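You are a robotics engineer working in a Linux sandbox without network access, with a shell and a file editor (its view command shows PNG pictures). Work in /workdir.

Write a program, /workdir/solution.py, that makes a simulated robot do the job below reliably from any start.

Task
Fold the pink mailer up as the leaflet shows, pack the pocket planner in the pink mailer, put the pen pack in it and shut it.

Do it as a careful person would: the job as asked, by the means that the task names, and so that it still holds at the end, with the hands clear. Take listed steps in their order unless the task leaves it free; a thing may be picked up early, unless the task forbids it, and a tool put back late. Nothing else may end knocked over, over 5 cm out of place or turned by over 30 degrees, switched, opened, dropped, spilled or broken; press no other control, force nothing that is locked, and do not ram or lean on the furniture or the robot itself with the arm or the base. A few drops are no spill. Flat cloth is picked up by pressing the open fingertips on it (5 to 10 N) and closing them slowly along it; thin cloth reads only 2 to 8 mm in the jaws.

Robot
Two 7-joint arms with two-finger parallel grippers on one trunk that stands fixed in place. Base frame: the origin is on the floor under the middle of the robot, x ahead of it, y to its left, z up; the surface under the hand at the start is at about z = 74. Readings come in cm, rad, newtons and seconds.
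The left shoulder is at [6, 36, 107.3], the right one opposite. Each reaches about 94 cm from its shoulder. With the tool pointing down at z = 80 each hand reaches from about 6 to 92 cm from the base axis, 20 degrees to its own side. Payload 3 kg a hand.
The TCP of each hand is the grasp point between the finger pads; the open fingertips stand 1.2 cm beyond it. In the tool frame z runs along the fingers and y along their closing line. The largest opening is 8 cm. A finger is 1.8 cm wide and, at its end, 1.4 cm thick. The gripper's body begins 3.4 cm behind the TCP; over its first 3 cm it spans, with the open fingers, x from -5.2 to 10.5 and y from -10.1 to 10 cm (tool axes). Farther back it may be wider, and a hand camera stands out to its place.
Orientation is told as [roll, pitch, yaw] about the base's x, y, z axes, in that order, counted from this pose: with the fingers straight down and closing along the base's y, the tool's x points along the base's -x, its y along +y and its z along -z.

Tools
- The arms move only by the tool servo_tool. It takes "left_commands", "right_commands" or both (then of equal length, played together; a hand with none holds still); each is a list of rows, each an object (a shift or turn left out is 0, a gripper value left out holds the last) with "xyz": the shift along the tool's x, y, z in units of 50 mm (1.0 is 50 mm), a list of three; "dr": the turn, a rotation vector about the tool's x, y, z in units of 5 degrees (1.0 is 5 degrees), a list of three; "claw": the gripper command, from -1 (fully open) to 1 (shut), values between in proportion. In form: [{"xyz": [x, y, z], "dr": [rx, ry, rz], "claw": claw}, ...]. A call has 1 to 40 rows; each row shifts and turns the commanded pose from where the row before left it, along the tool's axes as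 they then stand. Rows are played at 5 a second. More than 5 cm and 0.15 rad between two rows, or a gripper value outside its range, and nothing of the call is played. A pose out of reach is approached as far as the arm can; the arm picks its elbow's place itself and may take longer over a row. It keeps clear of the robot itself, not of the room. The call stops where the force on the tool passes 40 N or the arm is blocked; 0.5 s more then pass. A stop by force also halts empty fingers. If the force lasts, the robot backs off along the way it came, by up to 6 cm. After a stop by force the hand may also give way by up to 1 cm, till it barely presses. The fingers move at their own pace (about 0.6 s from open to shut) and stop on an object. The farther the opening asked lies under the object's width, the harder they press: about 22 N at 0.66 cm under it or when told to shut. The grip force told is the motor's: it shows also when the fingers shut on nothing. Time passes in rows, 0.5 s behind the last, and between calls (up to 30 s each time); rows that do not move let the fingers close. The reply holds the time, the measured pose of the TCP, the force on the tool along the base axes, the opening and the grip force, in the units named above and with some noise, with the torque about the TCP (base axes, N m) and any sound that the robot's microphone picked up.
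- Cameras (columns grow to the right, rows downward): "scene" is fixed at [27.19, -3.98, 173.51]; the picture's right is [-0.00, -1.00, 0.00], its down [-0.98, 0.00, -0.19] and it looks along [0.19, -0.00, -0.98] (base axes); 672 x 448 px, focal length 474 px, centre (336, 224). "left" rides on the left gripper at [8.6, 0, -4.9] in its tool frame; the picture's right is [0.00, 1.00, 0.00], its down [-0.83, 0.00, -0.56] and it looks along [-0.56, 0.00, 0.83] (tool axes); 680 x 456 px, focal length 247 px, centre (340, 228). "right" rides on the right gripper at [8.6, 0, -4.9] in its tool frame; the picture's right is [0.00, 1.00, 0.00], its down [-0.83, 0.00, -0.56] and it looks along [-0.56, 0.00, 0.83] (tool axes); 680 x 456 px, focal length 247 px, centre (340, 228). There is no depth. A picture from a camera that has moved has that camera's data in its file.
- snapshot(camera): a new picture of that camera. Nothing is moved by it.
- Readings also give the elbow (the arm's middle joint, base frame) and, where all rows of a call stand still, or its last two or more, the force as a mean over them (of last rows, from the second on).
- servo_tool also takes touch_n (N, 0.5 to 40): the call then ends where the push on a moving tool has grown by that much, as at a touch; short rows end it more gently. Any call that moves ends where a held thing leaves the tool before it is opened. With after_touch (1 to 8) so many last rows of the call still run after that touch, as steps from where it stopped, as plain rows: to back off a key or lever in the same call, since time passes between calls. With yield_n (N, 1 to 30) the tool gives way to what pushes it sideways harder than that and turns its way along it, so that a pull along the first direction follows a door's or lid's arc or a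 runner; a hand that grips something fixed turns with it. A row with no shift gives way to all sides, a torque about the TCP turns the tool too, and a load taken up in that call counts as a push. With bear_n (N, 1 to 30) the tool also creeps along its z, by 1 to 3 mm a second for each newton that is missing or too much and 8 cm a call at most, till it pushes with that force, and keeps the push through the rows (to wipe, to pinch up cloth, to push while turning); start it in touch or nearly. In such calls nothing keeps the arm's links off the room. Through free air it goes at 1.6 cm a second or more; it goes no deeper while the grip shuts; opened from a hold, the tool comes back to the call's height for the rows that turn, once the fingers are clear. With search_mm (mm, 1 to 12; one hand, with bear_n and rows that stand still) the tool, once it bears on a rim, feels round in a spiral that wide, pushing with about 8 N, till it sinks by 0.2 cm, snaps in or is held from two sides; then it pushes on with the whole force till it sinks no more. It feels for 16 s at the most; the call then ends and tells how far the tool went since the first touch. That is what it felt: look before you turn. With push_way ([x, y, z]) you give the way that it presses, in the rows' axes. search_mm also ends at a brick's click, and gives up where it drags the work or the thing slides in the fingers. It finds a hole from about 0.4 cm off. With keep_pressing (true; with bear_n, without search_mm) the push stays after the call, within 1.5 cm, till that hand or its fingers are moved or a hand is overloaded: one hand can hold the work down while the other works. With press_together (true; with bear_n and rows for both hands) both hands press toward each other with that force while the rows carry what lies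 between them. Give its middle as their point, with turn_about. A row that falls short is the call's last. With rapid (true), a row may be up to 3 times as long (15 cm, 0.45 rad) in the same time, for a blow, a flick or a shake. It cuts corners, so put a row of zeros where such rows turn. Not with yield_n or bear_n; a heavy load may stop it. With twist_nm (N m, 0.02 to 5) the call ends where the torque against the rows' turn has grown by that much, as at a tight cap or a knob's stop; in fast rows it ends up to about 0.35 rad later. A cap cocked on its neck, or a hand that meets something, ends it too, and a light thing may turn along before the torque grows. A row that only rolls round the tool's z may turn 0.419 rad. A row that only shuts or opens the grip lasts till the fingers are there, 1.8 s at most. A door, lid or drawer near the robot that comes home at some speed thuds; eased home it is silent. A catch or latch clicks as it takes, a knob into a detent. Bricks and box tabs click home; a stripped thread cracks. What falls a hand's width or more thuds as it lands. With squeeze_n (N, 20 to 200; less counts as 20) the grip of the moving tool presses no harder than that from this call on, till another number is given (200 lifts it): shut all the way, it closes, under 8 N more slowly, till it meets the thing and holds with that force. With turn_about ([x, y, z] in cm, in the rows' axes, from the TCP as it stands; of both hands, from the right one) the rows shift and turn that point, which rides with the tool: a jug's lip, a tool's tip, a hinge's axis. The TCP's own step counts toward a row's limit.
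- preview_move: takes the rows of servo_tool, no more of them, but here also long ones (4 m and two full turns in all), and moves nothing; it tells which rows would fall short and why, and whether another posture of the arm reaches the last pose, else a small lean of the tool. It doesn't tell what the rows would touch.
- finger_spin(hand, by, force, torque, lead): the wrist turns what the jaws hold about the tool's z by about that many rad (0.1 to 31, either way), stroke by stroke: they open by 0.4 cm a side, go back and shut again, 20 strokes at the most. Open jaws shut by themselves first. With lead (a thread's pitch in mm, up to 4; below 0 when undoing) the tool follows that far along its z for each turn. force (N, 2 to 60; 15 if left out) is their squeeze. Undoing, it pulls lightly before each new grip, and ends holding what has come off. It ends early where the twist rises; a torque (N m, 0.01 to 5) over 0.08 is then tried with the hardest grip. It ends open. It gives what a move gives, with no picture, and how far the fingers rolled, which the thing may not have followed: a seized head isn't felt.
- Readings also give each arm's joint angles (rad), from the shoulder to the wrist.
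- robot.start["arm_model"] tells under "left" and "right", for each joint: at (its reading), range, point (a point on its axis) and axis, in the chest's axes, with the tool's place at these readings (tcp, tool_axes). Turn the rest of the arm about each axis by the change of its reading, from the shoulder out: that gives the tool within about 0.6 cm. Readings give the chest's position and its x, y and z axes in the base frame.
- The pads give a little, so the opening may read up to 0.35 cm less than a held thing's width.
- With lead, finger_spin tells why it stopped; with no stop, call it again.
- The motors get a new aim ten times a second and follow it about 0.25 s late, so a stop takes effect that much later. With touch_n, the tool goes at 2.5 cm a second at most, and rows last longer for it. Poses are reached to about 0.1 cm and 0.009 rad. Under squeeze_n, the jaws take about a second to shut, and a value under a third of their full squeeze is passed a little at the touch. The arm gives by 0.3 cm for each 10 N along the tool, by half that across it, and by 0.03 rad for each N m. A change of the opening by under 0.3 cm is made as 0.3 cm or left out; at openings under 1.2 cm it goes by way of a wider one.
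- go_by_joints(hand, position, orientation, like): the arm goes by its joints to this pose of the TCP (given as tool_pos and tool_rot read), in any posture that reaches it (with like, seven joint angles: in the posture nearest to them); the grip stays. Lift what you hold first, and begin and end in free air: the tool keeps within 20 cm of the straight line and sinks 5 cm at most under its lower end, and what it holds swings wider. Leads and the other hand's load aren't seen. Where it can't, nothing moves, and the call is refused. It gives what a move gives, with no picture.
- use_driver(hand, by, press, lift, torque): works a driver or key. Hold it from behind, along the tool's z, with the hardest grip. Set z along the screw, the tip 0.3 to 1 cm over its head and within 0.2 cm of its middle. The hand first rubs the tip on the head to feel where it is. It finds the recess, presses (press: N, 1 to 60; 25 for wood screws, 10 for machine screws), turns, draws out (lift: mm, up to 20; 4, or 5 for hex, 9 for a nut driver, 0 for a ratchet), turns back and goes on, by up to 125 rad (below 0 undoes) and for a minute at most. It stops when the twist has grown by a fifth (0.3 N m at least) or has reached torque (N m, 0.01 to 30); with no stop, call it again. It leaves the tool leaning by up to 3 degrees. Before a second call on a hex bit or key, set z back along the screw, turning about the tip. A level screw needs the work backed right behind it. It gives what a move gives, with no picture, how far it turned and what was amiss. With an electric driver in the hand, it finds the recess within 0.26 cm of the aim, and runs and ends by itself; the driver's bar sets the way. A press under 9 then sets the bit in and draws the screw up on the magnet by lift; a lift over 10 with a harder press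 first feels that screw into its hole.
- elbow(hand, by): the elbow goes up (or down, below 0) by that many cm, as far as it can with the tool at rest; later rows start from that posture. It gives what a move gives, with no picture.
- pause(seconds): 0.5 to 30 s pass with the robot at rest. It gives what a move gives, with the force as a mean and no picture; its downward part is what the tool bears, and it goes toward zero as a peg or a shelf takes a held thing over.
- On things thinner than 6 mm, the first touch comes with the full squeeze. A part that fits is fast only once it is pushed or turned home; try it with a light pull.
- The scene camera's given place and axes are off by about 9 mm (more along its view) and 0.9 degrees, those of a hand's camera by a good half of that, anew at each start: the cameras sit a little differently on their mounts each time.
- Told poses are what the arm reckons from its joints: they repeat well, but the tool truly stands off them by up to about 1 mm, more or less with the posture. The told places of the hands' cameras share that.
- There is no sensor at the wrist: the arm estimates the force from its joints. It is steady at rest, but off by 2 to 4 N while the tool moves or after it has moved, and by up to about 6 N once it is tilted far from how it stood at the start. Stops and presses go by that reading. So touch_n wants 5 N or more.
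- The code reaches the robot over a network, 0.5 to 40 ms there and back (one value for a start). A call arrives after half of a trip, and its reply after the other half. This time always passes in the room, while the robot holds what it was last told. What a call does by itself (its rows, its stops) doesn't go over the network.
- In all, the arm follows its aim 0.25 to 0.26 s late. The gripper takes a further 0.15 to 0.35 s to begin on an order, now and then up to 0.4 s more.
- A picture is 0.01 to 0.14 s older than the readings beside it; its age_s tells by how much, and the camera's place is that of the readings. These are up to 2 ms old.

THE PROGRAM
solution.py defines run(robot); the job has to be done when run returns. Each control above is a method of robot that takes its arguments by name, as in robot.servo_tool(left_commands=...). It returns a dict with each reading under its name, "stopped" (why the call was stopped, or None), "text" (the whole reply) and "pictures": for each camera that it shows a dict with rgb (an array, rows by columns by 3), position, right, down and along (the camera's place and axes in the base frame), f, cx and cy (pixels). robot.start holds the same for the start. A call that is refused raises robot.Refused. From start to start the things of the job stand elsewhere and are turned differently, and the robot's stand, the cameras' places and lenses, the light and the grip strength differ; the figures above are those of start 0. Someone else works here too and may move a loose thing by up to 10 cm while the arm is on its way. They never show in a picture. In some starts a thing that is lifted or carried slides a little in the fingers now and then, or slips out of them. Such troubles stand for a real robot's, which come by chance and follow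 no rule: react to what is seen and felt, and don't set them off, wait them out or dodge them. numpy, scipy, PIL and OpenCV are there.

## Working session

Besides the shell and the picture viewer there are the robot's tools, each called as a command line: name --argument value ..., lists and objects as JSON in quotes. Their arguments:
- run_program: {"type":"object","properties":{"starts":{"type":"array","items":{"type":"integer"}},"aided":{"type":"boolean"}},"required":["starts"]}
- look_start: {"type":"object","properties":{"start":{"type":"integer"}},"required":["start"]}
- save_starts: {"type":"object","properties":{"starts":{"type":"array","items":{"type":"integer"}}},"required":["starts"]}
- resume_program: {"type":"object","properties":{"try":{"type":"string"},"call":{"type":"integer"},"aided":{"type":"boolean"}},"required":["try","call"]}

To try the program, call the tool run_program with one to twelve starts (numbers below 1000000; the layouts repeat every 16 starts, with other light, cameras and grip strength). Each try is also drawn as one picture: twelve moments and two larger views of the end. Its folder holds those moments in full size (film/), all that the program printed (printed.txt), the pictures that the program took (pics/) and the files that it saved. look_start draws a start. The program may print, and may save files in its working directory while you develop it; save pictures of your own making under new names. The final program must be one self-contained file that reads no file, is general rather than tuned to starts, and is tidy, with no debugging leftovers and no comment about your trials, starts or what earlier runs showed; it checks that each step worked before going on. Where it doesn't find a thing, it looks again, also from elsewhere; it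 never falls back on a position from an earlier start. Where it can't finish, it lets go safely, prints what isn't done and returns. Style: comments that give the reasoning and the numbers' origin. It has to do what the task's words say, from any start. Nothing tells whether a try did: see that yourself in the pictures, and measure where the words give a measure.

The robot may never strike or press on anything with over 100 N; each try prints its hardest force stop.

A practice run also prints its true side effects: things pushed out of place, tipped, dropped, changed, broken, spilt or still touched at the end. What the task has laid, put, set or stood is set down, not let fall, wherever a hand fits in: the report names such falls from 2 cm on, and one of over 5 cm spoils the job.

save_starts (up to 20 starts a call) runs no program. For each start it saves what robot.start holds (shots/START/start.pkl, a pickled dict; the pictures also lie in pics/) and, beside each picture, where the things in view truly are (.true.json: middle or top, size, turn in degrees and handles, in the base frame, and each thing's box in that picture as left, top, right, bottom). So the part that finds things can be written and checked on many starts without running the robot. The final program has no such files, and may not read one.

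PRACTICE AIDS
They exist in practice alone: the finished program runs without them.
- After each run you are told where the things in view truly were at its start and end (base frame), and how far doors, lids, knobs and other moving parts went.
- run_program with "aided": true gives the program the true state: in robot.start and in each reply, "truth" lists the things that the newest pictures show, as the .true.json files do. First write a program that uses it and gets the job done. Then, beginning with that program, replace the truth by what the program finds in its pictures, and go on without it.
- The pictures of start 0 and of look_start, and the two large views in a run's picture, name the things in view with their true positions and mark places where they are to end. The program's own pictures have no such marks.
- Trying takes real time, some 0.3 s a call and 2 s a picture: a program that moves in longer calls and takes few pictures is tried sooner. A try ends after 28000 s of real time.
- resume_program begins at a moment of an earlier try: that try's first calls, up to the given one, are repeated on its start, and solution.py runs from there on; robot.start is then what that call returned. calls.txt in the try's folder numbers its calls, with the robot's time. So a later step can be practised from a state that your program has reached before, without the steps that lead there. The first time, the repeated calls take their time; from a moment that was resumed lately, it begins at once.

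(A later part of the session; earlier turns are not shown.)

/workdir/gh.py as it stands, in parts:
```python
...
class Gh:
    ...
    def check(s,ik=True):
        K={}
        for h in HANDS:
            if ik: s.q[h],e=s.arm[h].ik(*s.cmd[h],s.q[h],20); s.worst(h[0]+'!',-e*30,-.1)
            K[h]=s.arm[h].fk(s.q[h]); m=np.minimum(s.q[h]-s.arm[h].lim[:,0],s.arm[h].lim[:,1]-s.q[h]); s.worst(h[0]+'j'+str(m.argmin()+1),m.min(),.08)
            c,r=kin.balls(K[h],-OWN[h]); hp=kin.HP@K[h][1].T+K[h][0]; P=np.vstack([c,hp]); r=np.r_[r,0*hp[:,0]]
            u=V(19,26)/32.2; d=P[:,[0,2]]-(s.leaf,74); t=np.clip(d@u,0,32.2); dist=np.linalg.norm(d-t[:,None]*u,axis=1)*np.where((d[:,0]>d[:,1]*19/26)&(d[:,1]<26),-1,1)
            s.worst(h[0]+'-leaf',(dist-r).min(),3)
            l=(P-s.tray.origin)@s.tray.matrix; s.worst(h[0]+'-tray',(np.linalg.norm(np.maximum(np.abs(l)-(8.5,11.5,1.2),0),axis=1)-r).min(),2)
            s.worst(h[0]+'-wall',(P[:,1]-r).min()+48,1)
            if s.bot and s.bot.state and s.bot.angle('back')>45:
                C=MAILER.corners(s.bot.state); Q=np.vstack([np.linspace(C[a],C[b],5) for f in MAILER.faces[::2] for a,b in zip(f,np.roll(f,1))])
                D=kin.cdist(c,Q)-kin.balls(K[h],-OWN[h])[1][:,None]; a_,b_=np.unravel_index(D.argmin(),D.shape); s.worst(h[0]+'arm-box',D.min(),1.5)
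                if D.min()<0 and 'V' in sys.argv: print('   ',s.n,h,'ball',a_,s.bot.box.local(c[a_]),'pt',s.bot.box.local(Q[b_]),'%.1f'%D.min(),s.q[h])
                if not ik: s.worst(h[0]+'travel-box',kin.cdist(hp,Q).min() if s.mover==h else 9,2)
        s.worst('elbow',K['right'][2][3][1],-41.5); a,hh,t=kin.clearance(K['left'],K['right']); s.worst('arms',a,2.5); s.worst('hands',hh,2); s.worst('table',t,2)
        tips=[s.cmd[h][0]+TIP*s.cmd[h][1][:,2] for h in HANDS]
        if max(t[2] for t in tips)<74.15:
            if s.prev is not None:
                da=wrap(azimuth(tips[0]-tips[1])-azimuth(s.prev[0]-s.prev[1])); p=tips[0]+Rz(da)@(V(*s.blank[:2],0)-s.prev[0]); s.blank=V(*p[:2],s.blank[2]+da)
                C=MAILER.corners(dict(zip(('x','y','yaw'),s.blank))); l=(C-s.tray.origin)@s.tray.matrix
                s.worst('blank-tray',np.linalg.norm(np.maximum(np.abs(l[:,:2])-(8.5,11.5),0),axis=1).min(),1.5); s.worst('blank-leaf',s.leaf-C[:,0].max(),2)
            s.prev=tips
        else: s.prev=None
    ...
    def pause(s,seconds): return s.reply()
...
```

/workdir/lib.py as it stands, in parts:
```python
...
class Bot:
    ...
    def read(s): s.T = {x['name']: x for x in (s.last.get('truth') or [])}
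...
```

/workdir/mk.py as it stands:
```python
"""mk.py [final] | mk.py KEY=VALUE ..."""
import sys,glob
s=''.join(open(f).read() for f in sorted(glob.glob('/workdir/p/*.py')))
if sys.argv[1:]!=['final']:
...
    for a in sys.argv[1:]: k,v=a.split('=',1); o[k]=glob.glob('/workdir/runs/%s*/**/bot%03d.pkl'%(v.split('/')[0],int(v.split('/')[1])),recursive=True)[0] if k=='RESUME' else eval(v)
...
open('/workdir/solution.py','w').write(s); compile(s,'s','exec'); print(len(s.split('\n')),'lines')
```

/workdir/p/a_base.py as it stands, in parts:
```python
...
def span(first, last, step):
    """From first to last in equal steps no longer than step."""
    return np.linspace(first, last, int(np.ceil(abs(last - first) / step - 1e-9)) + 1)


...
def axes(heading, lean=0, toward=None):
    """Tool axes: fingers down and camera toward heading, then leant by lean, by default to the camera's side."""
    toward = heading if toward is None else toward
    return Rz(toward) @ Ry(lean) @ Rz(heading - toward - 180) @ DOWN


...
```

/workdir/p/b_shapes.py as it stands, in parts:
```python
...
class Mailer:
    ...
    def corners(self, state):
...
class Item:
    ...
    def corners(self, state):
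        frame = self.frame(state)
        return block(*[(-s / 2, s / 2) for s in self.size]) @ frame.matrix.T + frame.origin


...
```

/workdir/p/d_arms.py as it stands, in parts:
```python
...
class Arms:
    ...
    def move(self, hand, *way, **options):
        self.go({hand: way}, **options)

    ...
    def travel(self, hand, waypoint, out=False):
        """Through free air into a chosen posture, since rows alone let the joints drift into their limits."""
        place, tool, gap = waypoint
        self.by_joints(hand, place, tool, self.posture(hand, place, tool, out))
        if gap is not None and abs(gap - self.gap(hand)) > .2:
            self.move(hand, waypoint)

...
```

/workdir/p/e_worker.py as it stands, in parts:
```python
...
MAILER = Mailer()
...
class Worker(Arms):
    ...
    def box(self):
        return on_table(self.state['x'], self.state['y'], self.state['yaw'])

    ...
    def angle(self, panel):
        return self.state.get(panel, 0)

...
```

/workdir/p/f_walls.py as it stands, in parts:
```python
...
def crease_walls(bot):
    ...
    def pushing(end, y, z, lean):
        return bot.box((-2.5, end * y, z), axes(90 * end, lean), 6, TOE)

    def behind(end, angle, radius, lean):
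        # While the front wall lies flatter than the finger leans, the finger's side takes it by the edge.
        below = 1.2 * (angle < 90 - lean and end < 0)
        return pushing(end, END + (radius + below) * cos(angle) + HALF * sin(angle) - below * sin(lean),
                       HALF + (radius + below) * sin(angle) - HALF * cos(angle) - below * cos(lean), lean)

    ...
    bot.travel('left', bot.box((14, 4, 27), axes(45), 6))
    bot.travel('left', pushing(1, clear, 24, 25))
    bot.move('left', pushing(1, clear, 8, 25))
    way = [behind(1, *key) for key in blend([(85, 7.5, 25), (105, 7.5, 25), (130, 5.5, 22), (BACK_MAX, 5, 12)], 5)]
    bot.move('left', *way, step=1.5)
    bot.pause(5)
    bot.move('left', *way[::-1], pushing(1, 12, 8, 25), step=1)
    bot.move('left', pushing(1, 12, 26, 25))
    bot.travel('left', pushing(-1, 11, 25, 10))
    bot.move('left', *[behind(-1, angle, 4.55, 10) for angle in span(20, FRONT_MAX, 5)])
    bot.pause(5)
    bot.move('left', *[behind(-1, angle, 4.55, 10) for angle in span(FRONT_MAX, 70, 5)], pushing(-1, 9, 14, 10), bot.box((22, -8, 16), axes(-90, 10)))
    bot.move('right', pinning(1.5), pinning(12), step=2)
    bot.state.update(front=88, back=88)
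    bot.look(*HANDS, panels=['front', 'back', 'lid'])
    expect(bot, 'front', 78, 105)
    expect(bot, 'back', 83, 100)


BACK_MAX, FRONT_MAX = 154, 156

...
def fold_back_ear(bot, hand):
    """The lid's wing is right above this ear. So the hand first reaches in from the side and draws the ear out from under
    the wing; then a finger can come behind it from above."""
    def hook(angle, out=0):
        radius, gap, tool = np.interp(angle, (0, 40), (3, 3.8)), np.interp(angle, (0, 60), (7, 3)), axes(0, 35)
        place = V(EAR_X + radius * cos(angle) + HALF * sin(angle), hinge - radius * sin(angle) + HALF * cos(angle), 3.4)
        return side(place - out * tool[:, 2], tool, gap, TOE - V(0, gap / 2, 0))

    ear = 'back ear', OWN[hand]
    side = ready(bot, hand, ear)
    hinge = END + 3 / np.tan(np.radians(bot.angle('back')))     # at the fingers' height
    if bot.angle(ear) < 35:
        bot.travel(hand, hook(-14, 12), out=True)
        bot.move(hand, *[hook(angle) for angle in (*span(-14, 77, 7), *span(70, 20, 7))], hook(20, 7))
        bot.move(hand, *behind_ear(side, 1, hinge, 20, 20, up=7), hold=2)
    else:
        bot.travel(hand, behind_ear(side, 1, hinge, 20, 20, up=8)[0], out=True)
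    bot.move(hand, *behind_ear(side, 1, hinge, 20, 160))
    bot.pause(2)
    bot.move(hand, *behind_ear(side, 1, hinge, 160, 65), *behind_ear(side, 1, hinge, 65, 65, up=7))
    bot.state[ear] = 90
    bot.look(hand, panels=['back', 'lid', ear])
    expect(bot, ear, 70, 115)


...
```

resume_program --try "079_start13" --call 110 --aided true

```text
start 13: the program ran to its end; ended at 328 s after 63 calls; force stops 1, the hardest at 42 N; side effects: order box front is still touched; picture: runs/089_start13/film.png
truly, at the start (base frame, cm): pink mailer middle [60.6, 17.1, 74.1], turned -110.0 degrees; pocket planner middle [56.0, -29.6, 75.2], turned -71.0 degrees; pink mailer inside top [61.0, 17.0, 74.3], turned -110.0 degrees; pen pack middle [65.3, -26.7, 75.2], turned -76.0 degrees; pink mailer front wall middle [52.8, 19.9, 74.1], turned to 0.0 degrees (shut 90.0, open 0.0); order tray middle [60.6, -28.2, 74.5], turned -73.0 degrees; pink mailer right front ear middle [49.3, 9.6, 74.1], turned to -0.0 degrees (shut 90.0, open 0.0); pink mailer left front ear middle [56.5, 30.1, 74.1], turned to -0.0 degrees (shut 90.0, open 0.0); pink mailer right outer wall middle [56.7, 6.0, 74.1], turned to -0.0 degrees (shut 90.0, open 0.0); pink mailer left outer wall middle [64.6, 28.3, 74.1], turned to -0.0 degrees (shut 90.0, open 0.0); pink mailer back wall middle [68.5, 14.3, 74.1], turned to -0.0 degrees (shut 90.0, open 0.0); pink mailer right wall top middle [55.6, 2.9, 74.1], turned to 0.0 degrees (shut 90.0, open 0.0); pink mailer left wall top middle [65.7, 31.3, 74.1], turned to 0.0 degrees (shut 90.0, open 0.0); pink mailer right back ear middle [64.8, 4.1, 74.1], turned to 0.0 degrees (shut 90.0, open 0.0); pink mailer left back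 ear middle [72.0, 24.6, 74.1], turned to 0.0 degrees (shut 90.0, open 0.0); pink mailer right inner wall middle [54.5, -0.1, 74.1], turned to 0.0 degrees (shut 90.0, open 0.0)
truly, at the end (base frame, cm): pink mailer middle [55.4, 14.2, 74.4], turned 97.0 degrees; pink mailer inside top [55.0, 14.1, 74.6], turned 97.0 degrees; pink mailer right back ear middle [48.5, 24.3, 76.9], turned to -0.8 degrees (shut 90.0, open 0.0); pink mailer right wall top middle [53.5, 29.1, 74.2], turned to 1.3 degrees (shut 90.0, open 0.0); pink mailer right outer wall middle [53.9, 25.9, 74.1], turned to 1.6 degrees (shut 90.0, open 0.0); pink mailer front wall middle [60.8, 14.9, 77.3], turned to 89.9 degrees (shut 90.0, open 0.0); pink mailer left front ear middle [62.3, 4.2, 77.5], turned to -4.0 degrees (shut 90.0, open 0.0); pink mailer right inner wall middle [53.0, 32.3, 74.2], turned to -0.0 degrees (shut 90.0, open 0.0); pink mailer right front ear middle [59.5, 25.7, 76.9], turned to -4.0 degrees (shut 90.0, open 0.0); pink mailer right lid wing middle [48.3, 23.5, 85.3], turned to 0.2 degrees (shut 90.0, open 0.0); pink mailer left outer wall middle [57.0, 2.5, 74.7], turned to -0.3 degrees (shut 90.0, open 0.0); pink mailer left wall top middle [57.4, -0.8, 74.8], turned to -0.2 degrees (shut 90.0, open 0.0); pink mailer back wall middle [50.0, 13.5, 77.4], turned to 88.4 degrees (shut 90.0, open 0.0); pink mailer left back ear middle [50.8, 2.8, 77.5], turned to -14.3 degrees (shut 90.0, open 0.0); pink mailer left lid wing middle [50.9, 3.9, 85.9], turned to -1.2 degrees (shut 90.0, open 0.0); pink mailer lid middle [49.6, 13.7, 85.5], turned to -1.1 degrees (shut 90.0, open 0.0)
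truly, parts that move: pink mailer front wall turns from 90 (shut) to 0 (open) degrees: 0 at the start, -19.5 to 144 on the way, 89.9 at the end; pink mailer right front ear turns from 90 (shut) to 0 (open) degrees: -0 at the start, -16.4 to 1.2 on the way, -4 at the end; pink mailer left front ear turns from 90 (shut) to 0 (open) degrees: -0 at the start, -16.4 to 0.1 on the way, -4 at the end; pink mailer right outer wall turns from 90 (shut) to 0 (open) degrees: -0 at the start, -1.2 to 1.6 on the way, 1.6 at the end; pink mailer left outer wall turns from 90 (shut) to 0 (open) degrees: -0 at the start, -0.3 to 0.3 on the way, -0.3 at the end; pink mailer back wall turns from 90 (shut) to 0 (open) degrees: -0 at the start, -0 to 149.8 on the way, 88.4 at the end; pink mailer right wall top turns from 90 (shut) to 0 (open) degrees: 0 at the start, -0.1 to 1.3 on the way, 1.3 at the end; pink mailer left wall top turns from 90 (shut) to 0 (open) degrees: 0 at the start, -0.3 to 0 on the way, -0.2 at the end
raising the back wall #111-130 F=89 B=69
   #132 L[5.1 -5.4 2.7] F[0 0 4] g0.27 R[-18.5 -0.0 12.4] F[0 -0 0] g7.00 M[0.1 -0.0 0.2] 0 t0 
   #133 L[5.1 -5.4 2.7] F[0 -0 4] g0.27 R[-18.5 0.0 1.3] F[-2 -0 2] g7.00 M[0.1 -0.0 0.2] 0 t0 
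   #134 L[5.1 -5.4 2.7] F[0 -1 4] g0.27 R[-18.5 0.0 0.4] F[-6 8 24] g7.00 M[0.1 0.1 0.2] 0 t0 
   #135 L[5.1 -5.4 2.6] F[2 -3 1] g2.52 R[-18.4 0.0 0.4] F[-6 8 23] g7.00 M[0.1 0.1 0.2] 0 t0 F=74
   #136 L[18.6 -5.9 14.8] F[-1 -2 1] g2.48 R[-18.4 -0.0 0.4] F[-5 6 23] g7.00 M[0.1 0.3 0.2] 1 t0 
   #138 L[14.0 4.1 27.0] F[-1 -4 2] g5.98 R[-18.4 -0.0 0.4] F[-4 5 23] g7.00 M[0.1 0.3 0.2] 1 t0 F=38
   #140 L[-2.5 17.7 7.6] F[0 -1 2] g5.98 R[-18.4 -0.1 0.4] F[-3 5 23] g7.00 M[0.1 0.3 0.2] 1 t0 
   #141 L[-2.5 2.0 3.3] F[0 10 26] g5.98 R[-18.4 -0.1 0.4] F[-3 3 21] g7.00 M[0.1 0.2 0.1] 1 t0 B=144 b+=-10 b-=-10
   #143 L[-2.5 12.8 7.6] F[-0 -3 2] g5.98 R[-18.4 -0.1 0.4] F[-3 4 22] g7.00 M[0.1 0.2 0.2] 1 t0 B=88 b+=-14 b-=-14
   #144 L[-2.5 12.8 25.6] F[-0 -2 2] g5.98 R[-18.4 -0.1 0.4] F[-3 4 22] g7.00 M[0.1 0.2 0.2] 1 t0 
  NOTE 149 the left forearm leant on something, up to 20 N
   #149 L[-2.5 -2.8 3.0] F[8 -9 13] g5.92 R[-18.4 -0.1 0.4] F[-2 3 22] g7.00 M[0.1 0.2 0.1] 1 t0 F=140 f+=-5 f-=-5 B=82 L=6
  NOTE 150 the left forearm leant on something, up to 15 N
  NOTE 151 the left forearm leant on something, up to 13 N
   #151 L[22.0 -8.0 16.1] F[-1 -0 2] g5.98 R[-18.4 -0.1 0.4] F[-3 4 22] g7.00 M[0.1 0.2 0.2] 1 t0 F=84 B=84 L=11
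   #152 L[22.1 -8.1 16.1] F[-0 -1 1] g5.98 R[-18.5 0.0 12.4] F[-1 1 -1] g7.00 M[0.1 0.2 0.2] 1 t0 L=1
   #155 L[18.1 -4.6 27.5] F[-2 -0 -0] g7.96 R[-18.5 0.0 12.4] F[-1 1 -1] g7.00 M[0.1 0.2 0.2] 1 t0 
   #157 L[18.1 -4.6 27.5] F[-0 -0 2] g7.96 R[-18.2 -4.6 27.5] F[-1 0 0] g7.99 M[0.1 0.2 0.2] 1 t0 
creasing the walls #131-159 
  NOTE 173 STOP stopped in row 15 (left hand): the force on the tool passed its limit at 42 N (the reading
folding the left back ear #160-173 F=90 B=88 b+=-1
Trouble while folding the left back ear: stopped in row 15 (left hand): the force on the tool passed its limit at 42 N (the readings are from after the stop); the commanded pose is now the measured one.
```

```bash
cd /workdir; python - <<'E'
s=open('p/f_walls.py').read()
s=s.replace("""    bot.travel('left', pushing(-1, 11, 25, 10))
    bot.move('left', *[behind(-1, angle, 4.55, 10) for angle in span(20, FRONT_MAX, 5)])
    bot.pause(5)
    bot.move('left', *[behind(-1, angle, 4.55, 10) for angle in span(FRONT_MAX, 70, 5)], pushing(-1, 9, 14, 10), bot.box((22, -8, 16), axes(-90, 10)))
""","""    bot.travel('left', pushing(-1, 11, 25, 10), out=True)
    way = [behind(-1, angle, 4.55, np.interp(angle, (80, 130), (10, 30))) for angle in span(20, FRONT_MAX, 5)]
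    bot.move('left', *way)
    bot.pause(5)
    bot.move('left', *way[:9:-1], pushing(-1, 9, 14, 10), bot.box((22, -8, 16), axes(-90, 10)))
""").replace("BACK_MAX, FRONT_MAX = 154, 156","BACK_MAX, FRONT_MAX = 150, 150")
s=s.replace("radius, gap, tool = np.interp(angle, (0, 40), (3, 3.8)), np.interp(angle, (0, 60), (7, 3)), axes(0, 35)","radius, gap, tool = np.interp(angle, (0, 40), (3, 3.8)), np.interp(angle, (-10, 60), (8, 3)), axes(0, 35)").replace("hook(-14, 12)","hook(-32, 12)").replace("span(-14, 77, 7)","span(-32, 77, 7)")
open('p/f_walls.py','w').write(s)
s=open('gh.py').read()
s=s.replace("if s.bot and s.bot.state and s.bot.angle('back')>45:","if s.bot and s.bot.state and s.bot.angle('back')>45 and not (s.bot.angle('back')<75 and s.bot.holder is None and s.cmd['left'][0][0]<54):").replace("C=MAILER.corners(s.bot.state); Q","C=MAILER.corners(s.bot.state|({} if s.bot.holder else {'back':89})); Q")
open('gh.py','w').write(s)
E
python gh.py "[0,13]" 5 | tail -8; python mk.py TRUTH=1 QUIET=1 "VERBOSE=('creasing the walls','side wall','left back ear')" FIRST=3 LAST=18 ONCE=1 RESUME=089_start13/130; tail -3 runs/089*/calls.txt | cut -c1-150
```

```text
0 raising the front wall 14-49 r-tray:0.1@21 blank-leaf:2@23 lj4:0@25
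0 creasing the walls 67-93 larm-box:-0.2@72 lj7:0@78 l-leaf:0.7@87
0 calls 107
13 raising the front wall 14-64 arms:2.1@55
13 creasing the walls 81-106 larm-box:-1.3@86 lj7:0@91
13 calls 120
1354 lines
171 323.3 s go_by_joints
172 324.4 s servo_tool
173 327.8 s servo_tool
```

```bash
cd /workdir; ls; ls runs | tail -5; wc -l p/*.py; cat mk.py
```

```text
c1.py
c2.py
c3.py
cl.py
dev.py
e1.py
e10.py
e11.py
e12.py
e13.py
e14.py
e15.py
e16.py
e17.py
e18.py
e19.py
e2.py
e20.py
e21.py
e22.py
e23.py
e24.py
e25.py
e26.py
e27.py
e28.py
e29.py
e3.py
e30.py
e31.py
e32.py
e33.py
e34.py
e4.py
e5.py
e6.py
e7.py
e8.py
e9.py
f_walls_old.py
fit2.py
fit3.py
fit4.py
fitmeet.py
g1.py
g2.py
g3.py
g4.py
g5.py
g6.py
g7.py
gh.py
kin.py
last.sh
lib.py
lib0.py
lib1.py
lib2.py
meet2.pkl
mk.py
mysim.py
o1.py
o2.py
o3.py
o4.py
o5.py
p
pics
rect.py
runs
s1.pkl
s2.pkl
s3.pkl
shots
solution.py
st1.py
st2.py
st3.py
st4.py
start0
t1.py
t2.py
t3.py
t4.py
t5.py
t6.py
t7.py
t8.py
t9.py
t9b.py
tile.py
v
vis.py
x1.py
x2.py
085_start13
086_start0
087_start13
088_start13
089_start13
   99 p/a_base.py
   91 p/b_shapes.py
  165 p/c_vision.py
  149 p/d_arms.py
  115 p/e_worker.py
  407 p/f_walls.py
  203 p/g_lid.py
   42 p/h_run.py
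 1271 total
"""mk.py [final] | mk.py KEY=VALUE ..."""
import sys,glob
s=''.join(open(f).read() for f in sorted(glob.glob('/workdir/p/*.py')))
if sys.argv[1:]!=['final']:
    o=dict(TRUTH=0,QUIET=0,VERBOSE=(),FIRST=0,LAST=None,RESUME=None,EXP=None,ONCE=0)
    for a in sys.argv[1:]: k,v=a.split('=',1); o[k]=glob.glob('/workdir/runs/%s*/**/bot%03d.pkl'%(v.split('/')[0],int(v.split('/')[1])),recursive=True)[0] if k=='RESUME' else eval(v)
    s+='\n'+''.join('%s = %r\n'%kv for kv in o.items())+open('/workdir/dev.py').read()+(open('/workdir/'+o['EXP']).read() if o['EXP'] else '')
open('/workdir/solution.py','w').write(s); compile(s,'s','exec'); print(len(s.split('\n')),'lines')
```

```bash
cd /workdir; cat p/a_base.py p/b_shapes.py
```

```text
import cv2
import numpy as np
from scipy import ndimage
from scipy.optimize import least_squares
from scipy.spatial.transform import Rotation

# ---------------------------------------------------------------- geometry
# Lengths are in cm and angles in degrees unless a name says otherwise.

TABLE = 74.0                    # height of the work top
HANDS = ('left', 'right')
DOWN = np.diag([-1., 1., -1.])  # the tool's axes where its orientation reads zero
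TIP = 1.23                      # the fingertips stand this far beyond the TCP


class Trouble(Exception):
    """A step has not worked."""


def V(*values):
    return np.array(values, float)


def sin(angle):
    return np.sin(np.radians(angle))


def cos(angle):
    return np.cos(np.radians(angle))


def turned(vector):
    """Rotation matrix of a rotation vector in degrees."""
    return cv2.Rodrigues(np.radians(V(*vector)))[0]


def Rx(angle):
    return turned((angle, 0, 0))


def Ry(angle):
    return turned((0, angle, 0))


def Rz(angle):
    return turned((0, 0, angle))


def wrap(angle):
    return (angle + 180) % 360 - 180


def azimuth(vector):
    return np.degrees(np.arctan2(vector[1], vector[0]))


def span(first, last, step):
    """From first to last in equal steps no longer than step."""
    return np.linspace(first, last, int(np.ceil(abs(last - first) / step - 1e-9)) + 1)


def blend(keys, step):
    """Values along the polyline through keys (the first left out), none changing by more than step."""
    keys = np.array(keys, float)
    return [a + (b - a) * t for a, b in zip(keys, keys[1:]) for t in span(0, 1, step / max(step, np.abs(b - a).max()))[1:]]


def axes(heading, lean=0, toward=None):
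    """Tool axes: fingers down and camera toward heading, then leant by lean, by default to the camera's side."""
    toward = heading if toward is None else toward
    return Rz(toward) @ Ry(lean) @ Rz(heading - toward - 180) @ DOWN


class Frame:
    """Axes in which moves are planned. Mirrored, it turns a move for one side of the mailer into that for the other."""

    def __init__(self, origin, matrix):
        self.origin, self.matrix = V(*origin), matrix

    def point(self, local):
        return self.origin + self.matrix @ V(*local)

    def local(self, point):
        return self.matrix.T @ (V(*point) - self.origin)

    def child(self, origin=(0, 0, 0), matrix=np.eye(3)):
        return Frame(self.point(origin), self.matrix @ matrix)

    def side(self, sign):
        return self.child(matrix=np.diag([sign, 1., 1.]))

    def __call__(self, place, tool, gap=None, spot=(0, 0, 0)):
        """Waypoint (TCP, axes, opening) that puts spot (tool axes, from between the fingertips) at place."""
        tcp = self.point(V(*place) - tool @ (V(*spot) + V(0, 0, TIP)))
        return tcp, self.matrix @ tool @ np.diag([1, np.sign(np.linalg.det(self.matrix)), 1]), gap


def on_table(x, y, yaw=0):
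    return Frame((x, y, TABLE), Rz(yaw))


# ---------------------------------------------------------------- shapes
# The mailer's frame has its origin under the middle of the floor, x along the length and y toward the lid. Its sides
# are named +1 and -1 after their x. The die line is measured from top views of the flat blank. Every crease lies in the
# middle of the board, and its angle counts from flat toward the inside of the box.

BOARD = .29
HALF = BOARD / 2
END, SIDE = 5.4, 8.82           # creases round the floor: front and back wall at y = -/+ END, side walls at x = -/+ SIDE
EAR_X, WING_X = 8.48, 7.67      # creases of the ears and of the lid's wings
WALL, ROLL, LID = 5.9, .67, 10.48   # height of back and side walls, width of a side wall's top, depth of the lid
RIM = HALF + WALL               # height of the lid's hinge


def die_line():
    """Panels as name: (parent, point of the crease, its axis, outline on the flat blank), parents first."""
    def whole(half):
        return half + [(-x, y) for x, y in half[::-1]]

    panels = {
        'floor': (None, None, None, whole([(SIDE, -END), (SIDE, END)])),
        'front': ('floor', (0, -END), (-1, 0), whole([(0.1, -9.95), (.85, -10.3), (1.2, -11.15), (EAR_X, -11.15), (EAR_X, -END)])),
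        'back': ('floor', (0, END), (1, 0), whole([(EAR_X, END), (EAR_X, 11.3)])),
        'lid': ('back', (0, 11.3), (1, 0), whole([(WING_X, 11.3), (WING_X, 21.78)])),
        'tuck': ('lid', (0, 21.78), (1, 0), whole([(7.25, 21.78), (7.25, 24.9), (7, 26), (6.2, 26.8), (5.1, 27.08)]))}
    ear = [(EAR_X, 5.65), (13.02, 5.65), (13.42, 6.05), (13.42, 9.37), (11.02, 10.8), (EAR_X, 10.97)]
    wing = [(WING_X, 11.6), (8.8, 11.87), (9.7, 12.41), (10.6, 13.32), (12.68, 15.95), (12.68, 19.4), (WING_X, 21.13)]
    for s in (1, -1):
        for name, parent, outline in (
                ('front ear', 'front', [(x, -y) for x, y in ear[::-1]]), ('back ear', 'back', ear), ('wing', 'lid', wing),
                ('outer', 'floor', [(SIDE, -5.49), (14.72, -5.49), (14.72, 5.49), (SIDE, 5.49)]),
                ('top', ('outer', s), [(14.72, -5.03), (15.39, -5.03), (15.39, 5.03), (14.72, 5.03)]),
                ('inner', ('top', s), [(15.39, -5.03), (21.07, -4.77), (21.07, 4.77), (15.39, 5.03)])):
            panels[name, s] = parent, (s * outline[0][0], 0), (0, -s), [(s * x, y) for x, y in outline[::s]]
    return panels


class Mailer:
    """The mailer as pink faces. Its state holds x, y, yaw and the angle of each panel that isn't flat."""
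    colour = 'pink'
    panels = die_line()

    def __init__(self):
        # Two faces a panel, each anticlockwise from outside. The cut edges show white fluting, so they are left out.
        self.flat, self.faces, count = {}, [], 0
        for name, (_, _, _, outline) in self.panels.items():
            self.flat[name] = V(*[(x, y, HALF) for x, y in outline], *[(x, y, -HALF) for x, y in outline[::-1]])
            self.faces += list(count + np.arange(2 * len(outline)).reshape(2, -1))
            count += 2 * len(outline)

    def corners(self, state):
        poses = {'floor': (Rz(state['yaw']), V(state['x'], state['y'], TABLE + HALF))}
        for name, (parent, point, axis, _) in self.panels.items():
            if parent:
                (matrix, shift), fold = poses[parent], turned(V(*axis, 0) * state.get(name, 0))
                poses[name] = matrix @ fold, shift + matrix @ (V(*point, 0) - fold @ V(*point, 0))
        return np.vstack([self.flat[name] @ matrix.T + shift for name, (matrix, shift) in poses.items()])


def block(xs, ys, zs):
    return V(*[(x, y, z) for x in xs for y in ys for z in zs])


class Item:
    """A thing to pack, as a block. Its state holds x, y, z of the middle and yaw, with pitch and roll if it is tilted."""
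    colour = 'other'
    faces = [np.array(f) for f in ((0, 1, 3, 2), (4, 6, 7, 5), (0, 4, 5, 1), (2, 3, 7, 6), (0, 2, 6, 4), (1, 5, 7, 3))]

    def __init__(self, name, size, green):
        self.name, self.size, self.green = name, V(*size), green

    @staticmethod
    def frame(state):
        return Frame((state['x'], state['y'], state['z']), Rz(state['yaw']) @ Ry(state.get('pitch', 0)) @ Rx(state.get('roll', 0)))

    def corners(self, state):
        frame = self.frame(state)
        return block(*[(-s / 2, s / 2) for s in self.size]) @ frame.matrix.T + frame.origin


PLANNER = Item('pocket planner', (10, 5.6, 1.7), green=True)
PENS = Item('pen pack', (11, 4.2, 1.7), green=False)


def hand_blocks(gap):
    """Blocks round fingers, body, camera and wrist in tool axes, a little larger than they are."""
    fingers = [np.vstack([block((-1.2, 1.2), (s * (gap / 2 - .3), s * (gap / 2 + 1.7)), (TIP + .3, -.7)),
                          block((-1.4, 1.4), (s * gap / 2, s * (gap / 2 + 3)), (-1.9, -3.6))]) for s in (1, -1)]
    return fingers, [block((-2.5, 2.5), (-10.6, 10.6), (-3.1, -10)), block((-5.6, 11.8), (-2.2, 2.2), (-4, -10.5)),
                     block((-5.5, 5.5), (-5.5, 5.5), (-10, -24))]
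```

```bash
cd /workdir; cat p/c_vision.py p/d_arms.py
```

```text
# ---------------------------------------------------------------- seeing

class View:
    """A picture of a hand's camera, sorted by colour, with the parts that the hands hide."""

    def __init__(self, picture, mount, blocks):
        self.picture, self.mount = picture, mount
        # Log ratios of red and blue to green hardly change with shade. The table, most of every picture, gives the
        # white balance: it is set to (.21, -.36), where pink lies at (.28, .05), grey at (.04, -.05) and green below u = 0.
        logs = np.log(cv2.GaussianBlur(picture['rgb'].astype(np.float32), (0, 0), .7) + 6)
        u, v = logs[..., 0] - logs[..., 1], logs[..., 2] - logs[..., 1]
        table = (u > .1) & (v < -.25)
        if table.sum() > 5000:
            u, v = u - np.median(u[table]) + .21, v - np.median(v[table]) - .36
        pink = np.clip(.5 + np.minimum((u - .16) / .16, (v + .3 * u + .08) / .3), 0, 1)
        wood = np.clip(.5 + np.minimum((u - .07) / .16, (-.23 - v) / .16), 0, 1)
        self.shares = {'pink': pink, 'wood': wood, 'other': np.clip(1 - pink - wood, 0, 1), 'green': (u < -.03) & (v < -.08)}
        hidden = np.zeros(u.shape, np.uint8)
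        for corners in blocks:
            if (self.in_camera(corners)[:, 2] > 1).all():
                cv2.fillConvexPoly(hidden, cv2.convexHull(self.project(corners).astype(np.int32)), 1)
        self.clear = hidden == 0

    def camera(self):
        """Place and axes (columns: right, down, along) as told, corrected by the mount's turn and shift."""
        told = V(*[self.picture[key] for key in ('right', 'down', 'along')]).T
        return self.picture['position'] + told @ self.mount[3:], told @ turned(self.mount[:3])

    def in_camera(self, points):
        place, matrix = self.camera()
        return (points - place) @ matrix

    def project(self, points):
        p = self.in_camera(points)
        return p[:, :2] / np.maximum(p[:, 2:], 1) * self.picture['f'] + (self.picture['cx'] - .5, self.picture['cy'] - .5)

    def lift(self, pixels, height):
        """The points at this height that the pixels show."""
        place, matrix = self.camera()
        rays = (np.array(pixels) - (self.picture['cx'] - .5, self.picture['cy'] - .5)) / self.picture['f']
        rays = np.c_[rays, np.ones(len(rays))] @ matrix.T
        return place + rays * (height - place[2]) / np.minimum(rays[:, 2:], -.05)

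    @staticmethod
    def sample(image, pixels):
        return ndimage.map_coordinates(image.astype(np.float32), [pixels[..., 1], pixels[..., 0]], order=1)

    def draw(self, shape, corners):
        """The shape's mask, the pixels of its corners and the faces that look at the camera."""
        pixels = self.project(corners)
        mask, facing = np.zeros(self.clear.shape, np.uint8), []
        for face in shape.faces:
            if cv2.contourArea(pixels[face].astype(np.float32), True) < 0:
                cv2.fillPoly(mask, [np.round(pixels[face] * 8).astype(np.int32)], 1, shift=3)
                facing.append(face)
        return cv2.morphologyEx(mask, cv2.MORPH_CLOSE, np.ones((3, 3))) > 0, pixels, facing

    def edges(self, shape, corners, reach):
        """Points of the shape's outline (as weights of its corners), their normals and where the picture has the edge."""
        mask, pixels, facing = self.draw(shape, corners)
        weights, normals = [np.zeros((0, len(corners)))], [np.zeros((0, 2))]
        for face in facing:
            for i, j in zip(face, np.roll(face, -1)):
                along = pixels[j] - pixels[i]
                length = np.hypot(*along)
                t = np.arange(2, min(length, 900) - 2, 4) / max(length, 1)
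                weights.append(np.zeros((len(t), len(corners))))
                weights[-1][:, i], weights[-1][:, j] = 1 - t, t
                normals.append(np.tile(V(-along[1], along[0]) / max(length, 1), (len(t), 1)))
        weights, normals = np.vstack(weights), np.vstack(normals)
        offsets = np.arange(-reach - 4, reach + 4) + .5
        lines = self.project(weights @ corners)[:, None] + normals[:, None] * offsets[:, None]
        drawn = self.sample(mask, lines[:, reach + 1:reach + 9])
        keep = (drawn[:, :2].min(1) > .5) & (drawn[:, -2:].max(1) < .5) & (self.sample(self.clear, lines).min(1) > .99)
        weights, normals, lines = weights[keep], normals[keep], lines[keep]
        # The edge is the nearest fall from four pixels of the colour to four without it. The colour's sum over those
        # eight places it to a part of a pixel.
        sums = np.cumsum(np.pad(self.sample(self.shares[shape.colour], lines), ((0, 0), (1, 0))), 1)
        inside, outside = sums[:, 4:-4] - sums[:, :-8], sums[:, 8:] - sums[:, 4:-4]
        best = np.argmax(inside - outside - np.abs(np.arange(-reach, reach + 1)) / reach, 1)
        inside, outside = (part[np.arange(len(best)), best] for part in (inside, outside))
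        found = inside - outside > 2
        targets = lines[:, reach + 4] + normals * (best - reach - .5 + inside + outside - 4)[:, None]
        return weights[found], normals[found], targets[found], len(found)


def fit(views, shape, state, free, reaches=(20, 10, 5, 4), mounts=()):
    """Moves the shape's outline onto the edges in the views, by the free parts of the state and the given mounts.

    Returns the state and the share of the visible outline that lies within two pixels of an edge."""
    state = {key: 0 for key in free} | state
    first = V(*[state[key] for key in free], *np.ravel(mounts), 0)
    # Weak pulls keep what the views don't show where it was. The last unknown is how far blur has spread the colour.
    pull = V(*[.5 if key in ('x', 'y', 'z') else .1 for key in free], *[2] * (6 * len(mounts)), 2)

    def misfit(values):
        state.update(zip(free, values))
        for mount, part in zip(mounts, values[len(free):-1].reshape(-1, 6)):
            mount[:] = part
        corners = shape.corners(state)
        gaps = [((view.project(weights @ corners) - targets) * normals).sum(1) + values[-1]
                for view, (weights, normals, targets, _) in zip(views, matches)]
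        return np.concatenate(gaps + [pull * (values - first)])

    values = first
    for reach in reaches:
        matches = [view.edges(shape, shape.corners(state), reach) for view in views]
        values = least_squares(misfit, values, loss='soft_l1' if reach > 5 else 'cauchy', f_scale=max(.7, reach / 10), max_nfev=12).x
        gaps = misfit(values)[:-len(values)]
    return state, (np.abs(gaps) < 2).sum() / max(40, sum(match[3] for match in matches))


def largest_patch(mask):
    _, labels, stats, _ = cv2.connectedComponentsWithStats(cv2.morphologyEx(mask.astype(np.uint8), cv2.MORPH_CLOSE, np.ones((7, 7))))
    return labels == 1 + np.argmax(stats[1:, cv2.CC_STAT_AREA]) if len(stats) > 1 else mask


def overlap(view, shape, state, patch):
    """Intersection over union of the drawn shape and a patch of the picture."""
    mask = view.draw(shape, shape.corners(state))[0] & view.clear
    return (mask & patch).sum() / max(1, (mask | patch).sum())


def search(view, shape, state, patch, yaws):
    """The state in which the shape covers the patch best: at each yaw its centroid is moved onto the patch's."""
    def centre(mask):
        moments = cv2.moments(mask.astype(np.uint8))
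        return view.lift([V(moments['m10'], moments['m01']) / max(1, moments['m00'])], TABLE + 2)[0]

    goal, tries = centre(patch), []
    for yaw in yaws:
        trial = state | {'x': goal[0], 'y': goal[1], 'yaw': yaw}
        for _ in range(3):
            shift = goal - centre(view.draw(shape, shape.corners(trial))[0] & view.clear)
            trial = trial | {'x': trial['x'] + shift[0], 'y': trial['y'] + shift[1]}
        tries.append(trial)
    return max(tries, key=lambda trial: overlap(view, shape, trial, patch))


def spot_item(view, item, ground):
    """The state of an item that lies flat at this height, if the view has a patch of its size and colour."""
    other = cv2.morphologyEx(((view.shares['other'] > .5) & view.clear).astype(np.uint8), cv2.MORPH_OPEN, np.ones((3, 3)))
    found = []
    for outline in cv2.findContours(other, cv2.RETR_EXTERNAL, cv2.CHAIN_APPROX_SIMPLE)[0]:
        if cv2.contourArea(outline) > 300:
            patch = cv2.fillConvexPoly(np.zeros_like(other), cv2.convexHull(outline), 1) > 0
            if (view.shares['green'][patch].mean() > .4) == item.green:
                state = search(view, item, {'z': ground + item.size[2] / 2}, patch, range(0, 180, 15))
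                found.append((overlap(view, item, state, patch), state, patch))
    score, state, patch = max(found, key=lambda entry: entry[0], default=(0, None, None))
    if score < .7:
        return None
    view.shares['other'][ndimage.binary_erosion(patch, iterations=2)] = 1   # so that its print makes no edges
    state, agreement = fit([view], item, state, ('x', 'y', 'yaw'), (8, 5, 4))
    return state if agreement > .6 else None


def free_depth(view):
    """How far from the robot the table is bare before the leaflet, over the width that the work takes."""
    xs, ys = np.meshgrid(np.arange(55, 100, .5), np.arange(-5, 40.))
    pixels = view.project(np.stack([xs.ravel(), ys.ravel(), np.full(xs.size, TABLE)], 1))
    taken = (view.sample(view.shares['other'] * view.clear, pixels) > .5).reshape(xs.shape)
    return xs[ndimage.binary_opening(taken, np.ones((3, 3)))].min(initial=100)


# ---------------------------------------------------------------- moving

OWN = {'left': 1, 'right': -1}          # the side that is a hand's own, of the robot and of the mailer
OTHER = {'left': 'right', 'right': 'left'}
SHOULDER = {'left': V(6, 36, 107.3), 'right': V(6, -36, 107.3)}
ELBOW_OUT = {'left': 58, 'right': -38}  # y of an elbow that is kept out of the other arm's way
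ELBOW_LIMIT = -39                       # the room's wall is close on the right: that elbow stays about as far in as its shoulder


def easy_heading(hand, place):
    """The camera's heading at which the last joint is in the middle of its range (a fit to the arm's model)."""
    return 180 - 50 * OWN[hand] + 1.3 * azimuth(place - SHOULDER[hand])


def twist(hand, waypoint):
    return abs(wrap(azimuth(waypoint[1][:, 0]) - easy_heading(hand, waypoint[0])))


def rotation_vector(matrix):
    return Rotation.from_matrix(matrix).as_rotvec(degrees=True)


class Arms:
    """Takes the hands through waypoints and keeps the newest reading."""

    def __init__(self, robot):
        self.robot, self.reading, self.model = robot, robot.start, robot.start['arm_model']
        self.aim = {hand: self.pose(hand) for hand in HANDS}
        self.clicks = 0

    def call(self, tool, **arguments):
        try:
            self.reading = self.reading | getattr(self.robot, tool)(**arguments)
        except self.robot.Refused as refusal:
            raise Trouble(f'{tool} was refused: {refusal}') from None
        self.clicks += self.reading['text'].count('click')

    def pose(self, hand):
        return V(*self.reading[hand + '_tool_pos']), Rotation.from_euler('xyz', self.reading[hand + '_tool_rot']).as_matrix() @ DOWN

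    def tip(self, hand, spot=(0, 0, 0)):
        place, tool = self.pose(hand)
        return place + tool @ (V(*spot) + V(0, 0, TIP))

    def gap(self, hand):
        return self.reading[hand + '_finger_gap']

    def load(self, hand):
        return self.reading[hand + '_wrist_force'][2]

    def pause(self, seconds):
        self.call('pause', seconds=seconds)

    def go(self, ways, step=4., turn=7.4, hold=0, loose=False, **options):
        """Straight through the waypoints, in rows of at most step and turn, and hold more rows at rest.

        Two hands keep pace with each other. A stop is trouble, unless the move is loose."""
        poses, rows = {hand: self.aim[hand] for hand in ways}, []
        for goals in zip(*ways.values()):
            legs = {hand: (place - poses[hand][0], rotation_vector(poses[hand][1].T @ tool), gap)
                    for hand, (place, tool, gap) in zip(ways, goals)}
            count = int(np.ceil(max(1, *(max(np.linalg.norm(shift) / step, np.linalg.norm(spin) / turn) - 1e-6
                                         for shift, spin, _ in legs.values()))))
            for _ in range(count):
                row = {}
                for hand, (shift, spin, gap) in legs.items():
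                    place, tool = poses[hand]
                    row[hand] = {'xyz': list(tool.T @ shift / count / 5), 'dr': list(spin / count / 5)}
                    if gap is not None:
                        row[hand]['claw'] = float(1 - gap / 4)
                    poses[hand] = place + shift / count, tool @ turned(spin / count)
                rows.append((row, dict(poses)))
        rows += [({hand: {} for hand in ways}, poses)] * hold
        for first in range(0, len(rows), 40):
            part = rows[first:first + 40]
            self.call('servo_tool', **{hand + '_commands': [row[hand] for row, _ in part] for hand in ways}, **options)
            self.aim.update(part[-1][1])
            if self.reading['stopped'] or 'out of reach' in self.reading['text']:
                self.aim.update({hand: self.pose(hand) for hand in ways})
                if not loose:
                    raise Trouble(self.reading['stopped'] or 'a pose is out of reach')
                break

    def move(self, hand, *way, **options):
        self.go({hand: way}, **options)

    def shifted(self, hand, up=0, back=0, gap=None):
        """Waypoint above the present one, or behind it along the fingers."""
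        place, tool = self.aim[hand]
        return place + V(0, 0, up) - back * tool[:, 2], tool, gap

    def forward(self, hand, joints):
        """TCP, tool axes and elbow at these joint angles."""
        arm, matrix, shift = self.model[hand], V(*self.reading['chest axes']).T, V(*self.reading['chest position'])
        turns = Rotation.from_rotvec(V(*arm['axis']) * (joints - arm['at'])[:, None]).as_matrix()
        points = []
        for turn, point in zip(turns, V(*arm['point'])):
            points.append(shift + matrix @ point)
            shift, matrix = points[-1] - matrix @ turn @ point, matrix @ turn
        return shift + matrix @ arm['tcp'], matrix @ V(*arm['tool_axes']).T, points[3]

    def posture(self, hand, place, tool, out=False, near=None):
        """Joint angles for a pose, away from their limits: with the elbow upright or out, or close to near."""
        low, high = V(*self.model[hand]['range']).T

        def misfit(joints):
            at, matrix, elbow = self.forward(hand, joints)
            wish = .5 * (joints - near) if near is not None else .04 * (elbow[1] - ELBOW_OUT[hand]) if out else .3 * joints[2]
            return np.r_[2 * (at - place), rotation_vector(matrix @ tool.T), wish, ((2 * joints - low - high) / (high - low)) ** 9,
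                         .3 * max(0, ELBOW_LIMIT - elbow[1]), .05 * joints[[0, 2, 4]]]

        # The search starts from an arm that points at the wrist, with the last joint in each third of its range.
        facing = -np.radians(azimuth(place - 20 * tool[:, 2] - SHOULDER[hand]))
        swing = out * {'left': 1.2, 'right': .5}[hand]
        seeds = [near] if near is not None else [V(facing - swing, .5, swing, 1.9, 0, 1, last) for last in (-2.5, -.8, .9)]
        fits = [least_squares(misfit, np.clip(seed, low + .1, high - .1), bounds=(low + .05, high - .05), max_nfev=40, ftol=1e-4)
                for seed in seeds]
        return min(fits, key=lambda result: result.cost).x

    def by_joints(self, hand, place, tool, joints):
        """Goes into a posture. Where the joints' way would bow over 3.5 cm off the straight line, it is split."""
        start, middle = self.aim[hand][0], (V(*self.reading[hand + '_joint angles']) + joints) / 2
        at, matrix, _ = self.forward(hand, middle)
        line = place - start
        on_line = start + line * np.clip((at - start) @ line / (line @ line + 1), .3, .7)
        if np.linalg.norm(at - on_line) > 3.5 and np.abs(joints - middle).max() > .15:
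            self.by_joints(hand, on_line, matrix, self.posture(hand, on_line, matrix, near=middle))
            return self.by_joints(hand, place, tool, joints)
        try:
            self.call('go_by_joints', hand=hand, position=list(place), like=list(joints),
                      orientation=list(Rotation.from_matrix(tool @ DOWN).as_euler('xyz')))
        except Trouble:     # it wants more room round the robot than rows do
            return self.move(hand, (place, tool, None))
        self.aim[hand] = self.pose(hand) if self.reading['stopped'] else (place, tool)
        if self.reading['stopped']:
            raise Trouble(self.reading['stopped'])

    def travel(self, hand, waypoint, out=False):
        """Through free air into a chosen posture, since rows alone let the joints drift into their limits."""
        place, tool, gap = waypoint
        self.by_joints(hand, place, tool, self.posture(hand, place, tool, out))
        if gap is not None and abs(gap - self.gap(hand)) > .2:
            self.move(hand, waypoint)

    def elbow_out(self, hand):
        height = self.forward(hand, self.posture(hand, *self.aim[hand], out=True))[2][2]
        self.call('elbow', hand=hand, by=float(height - self.reading[hand + '_elbow'][2]))
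```

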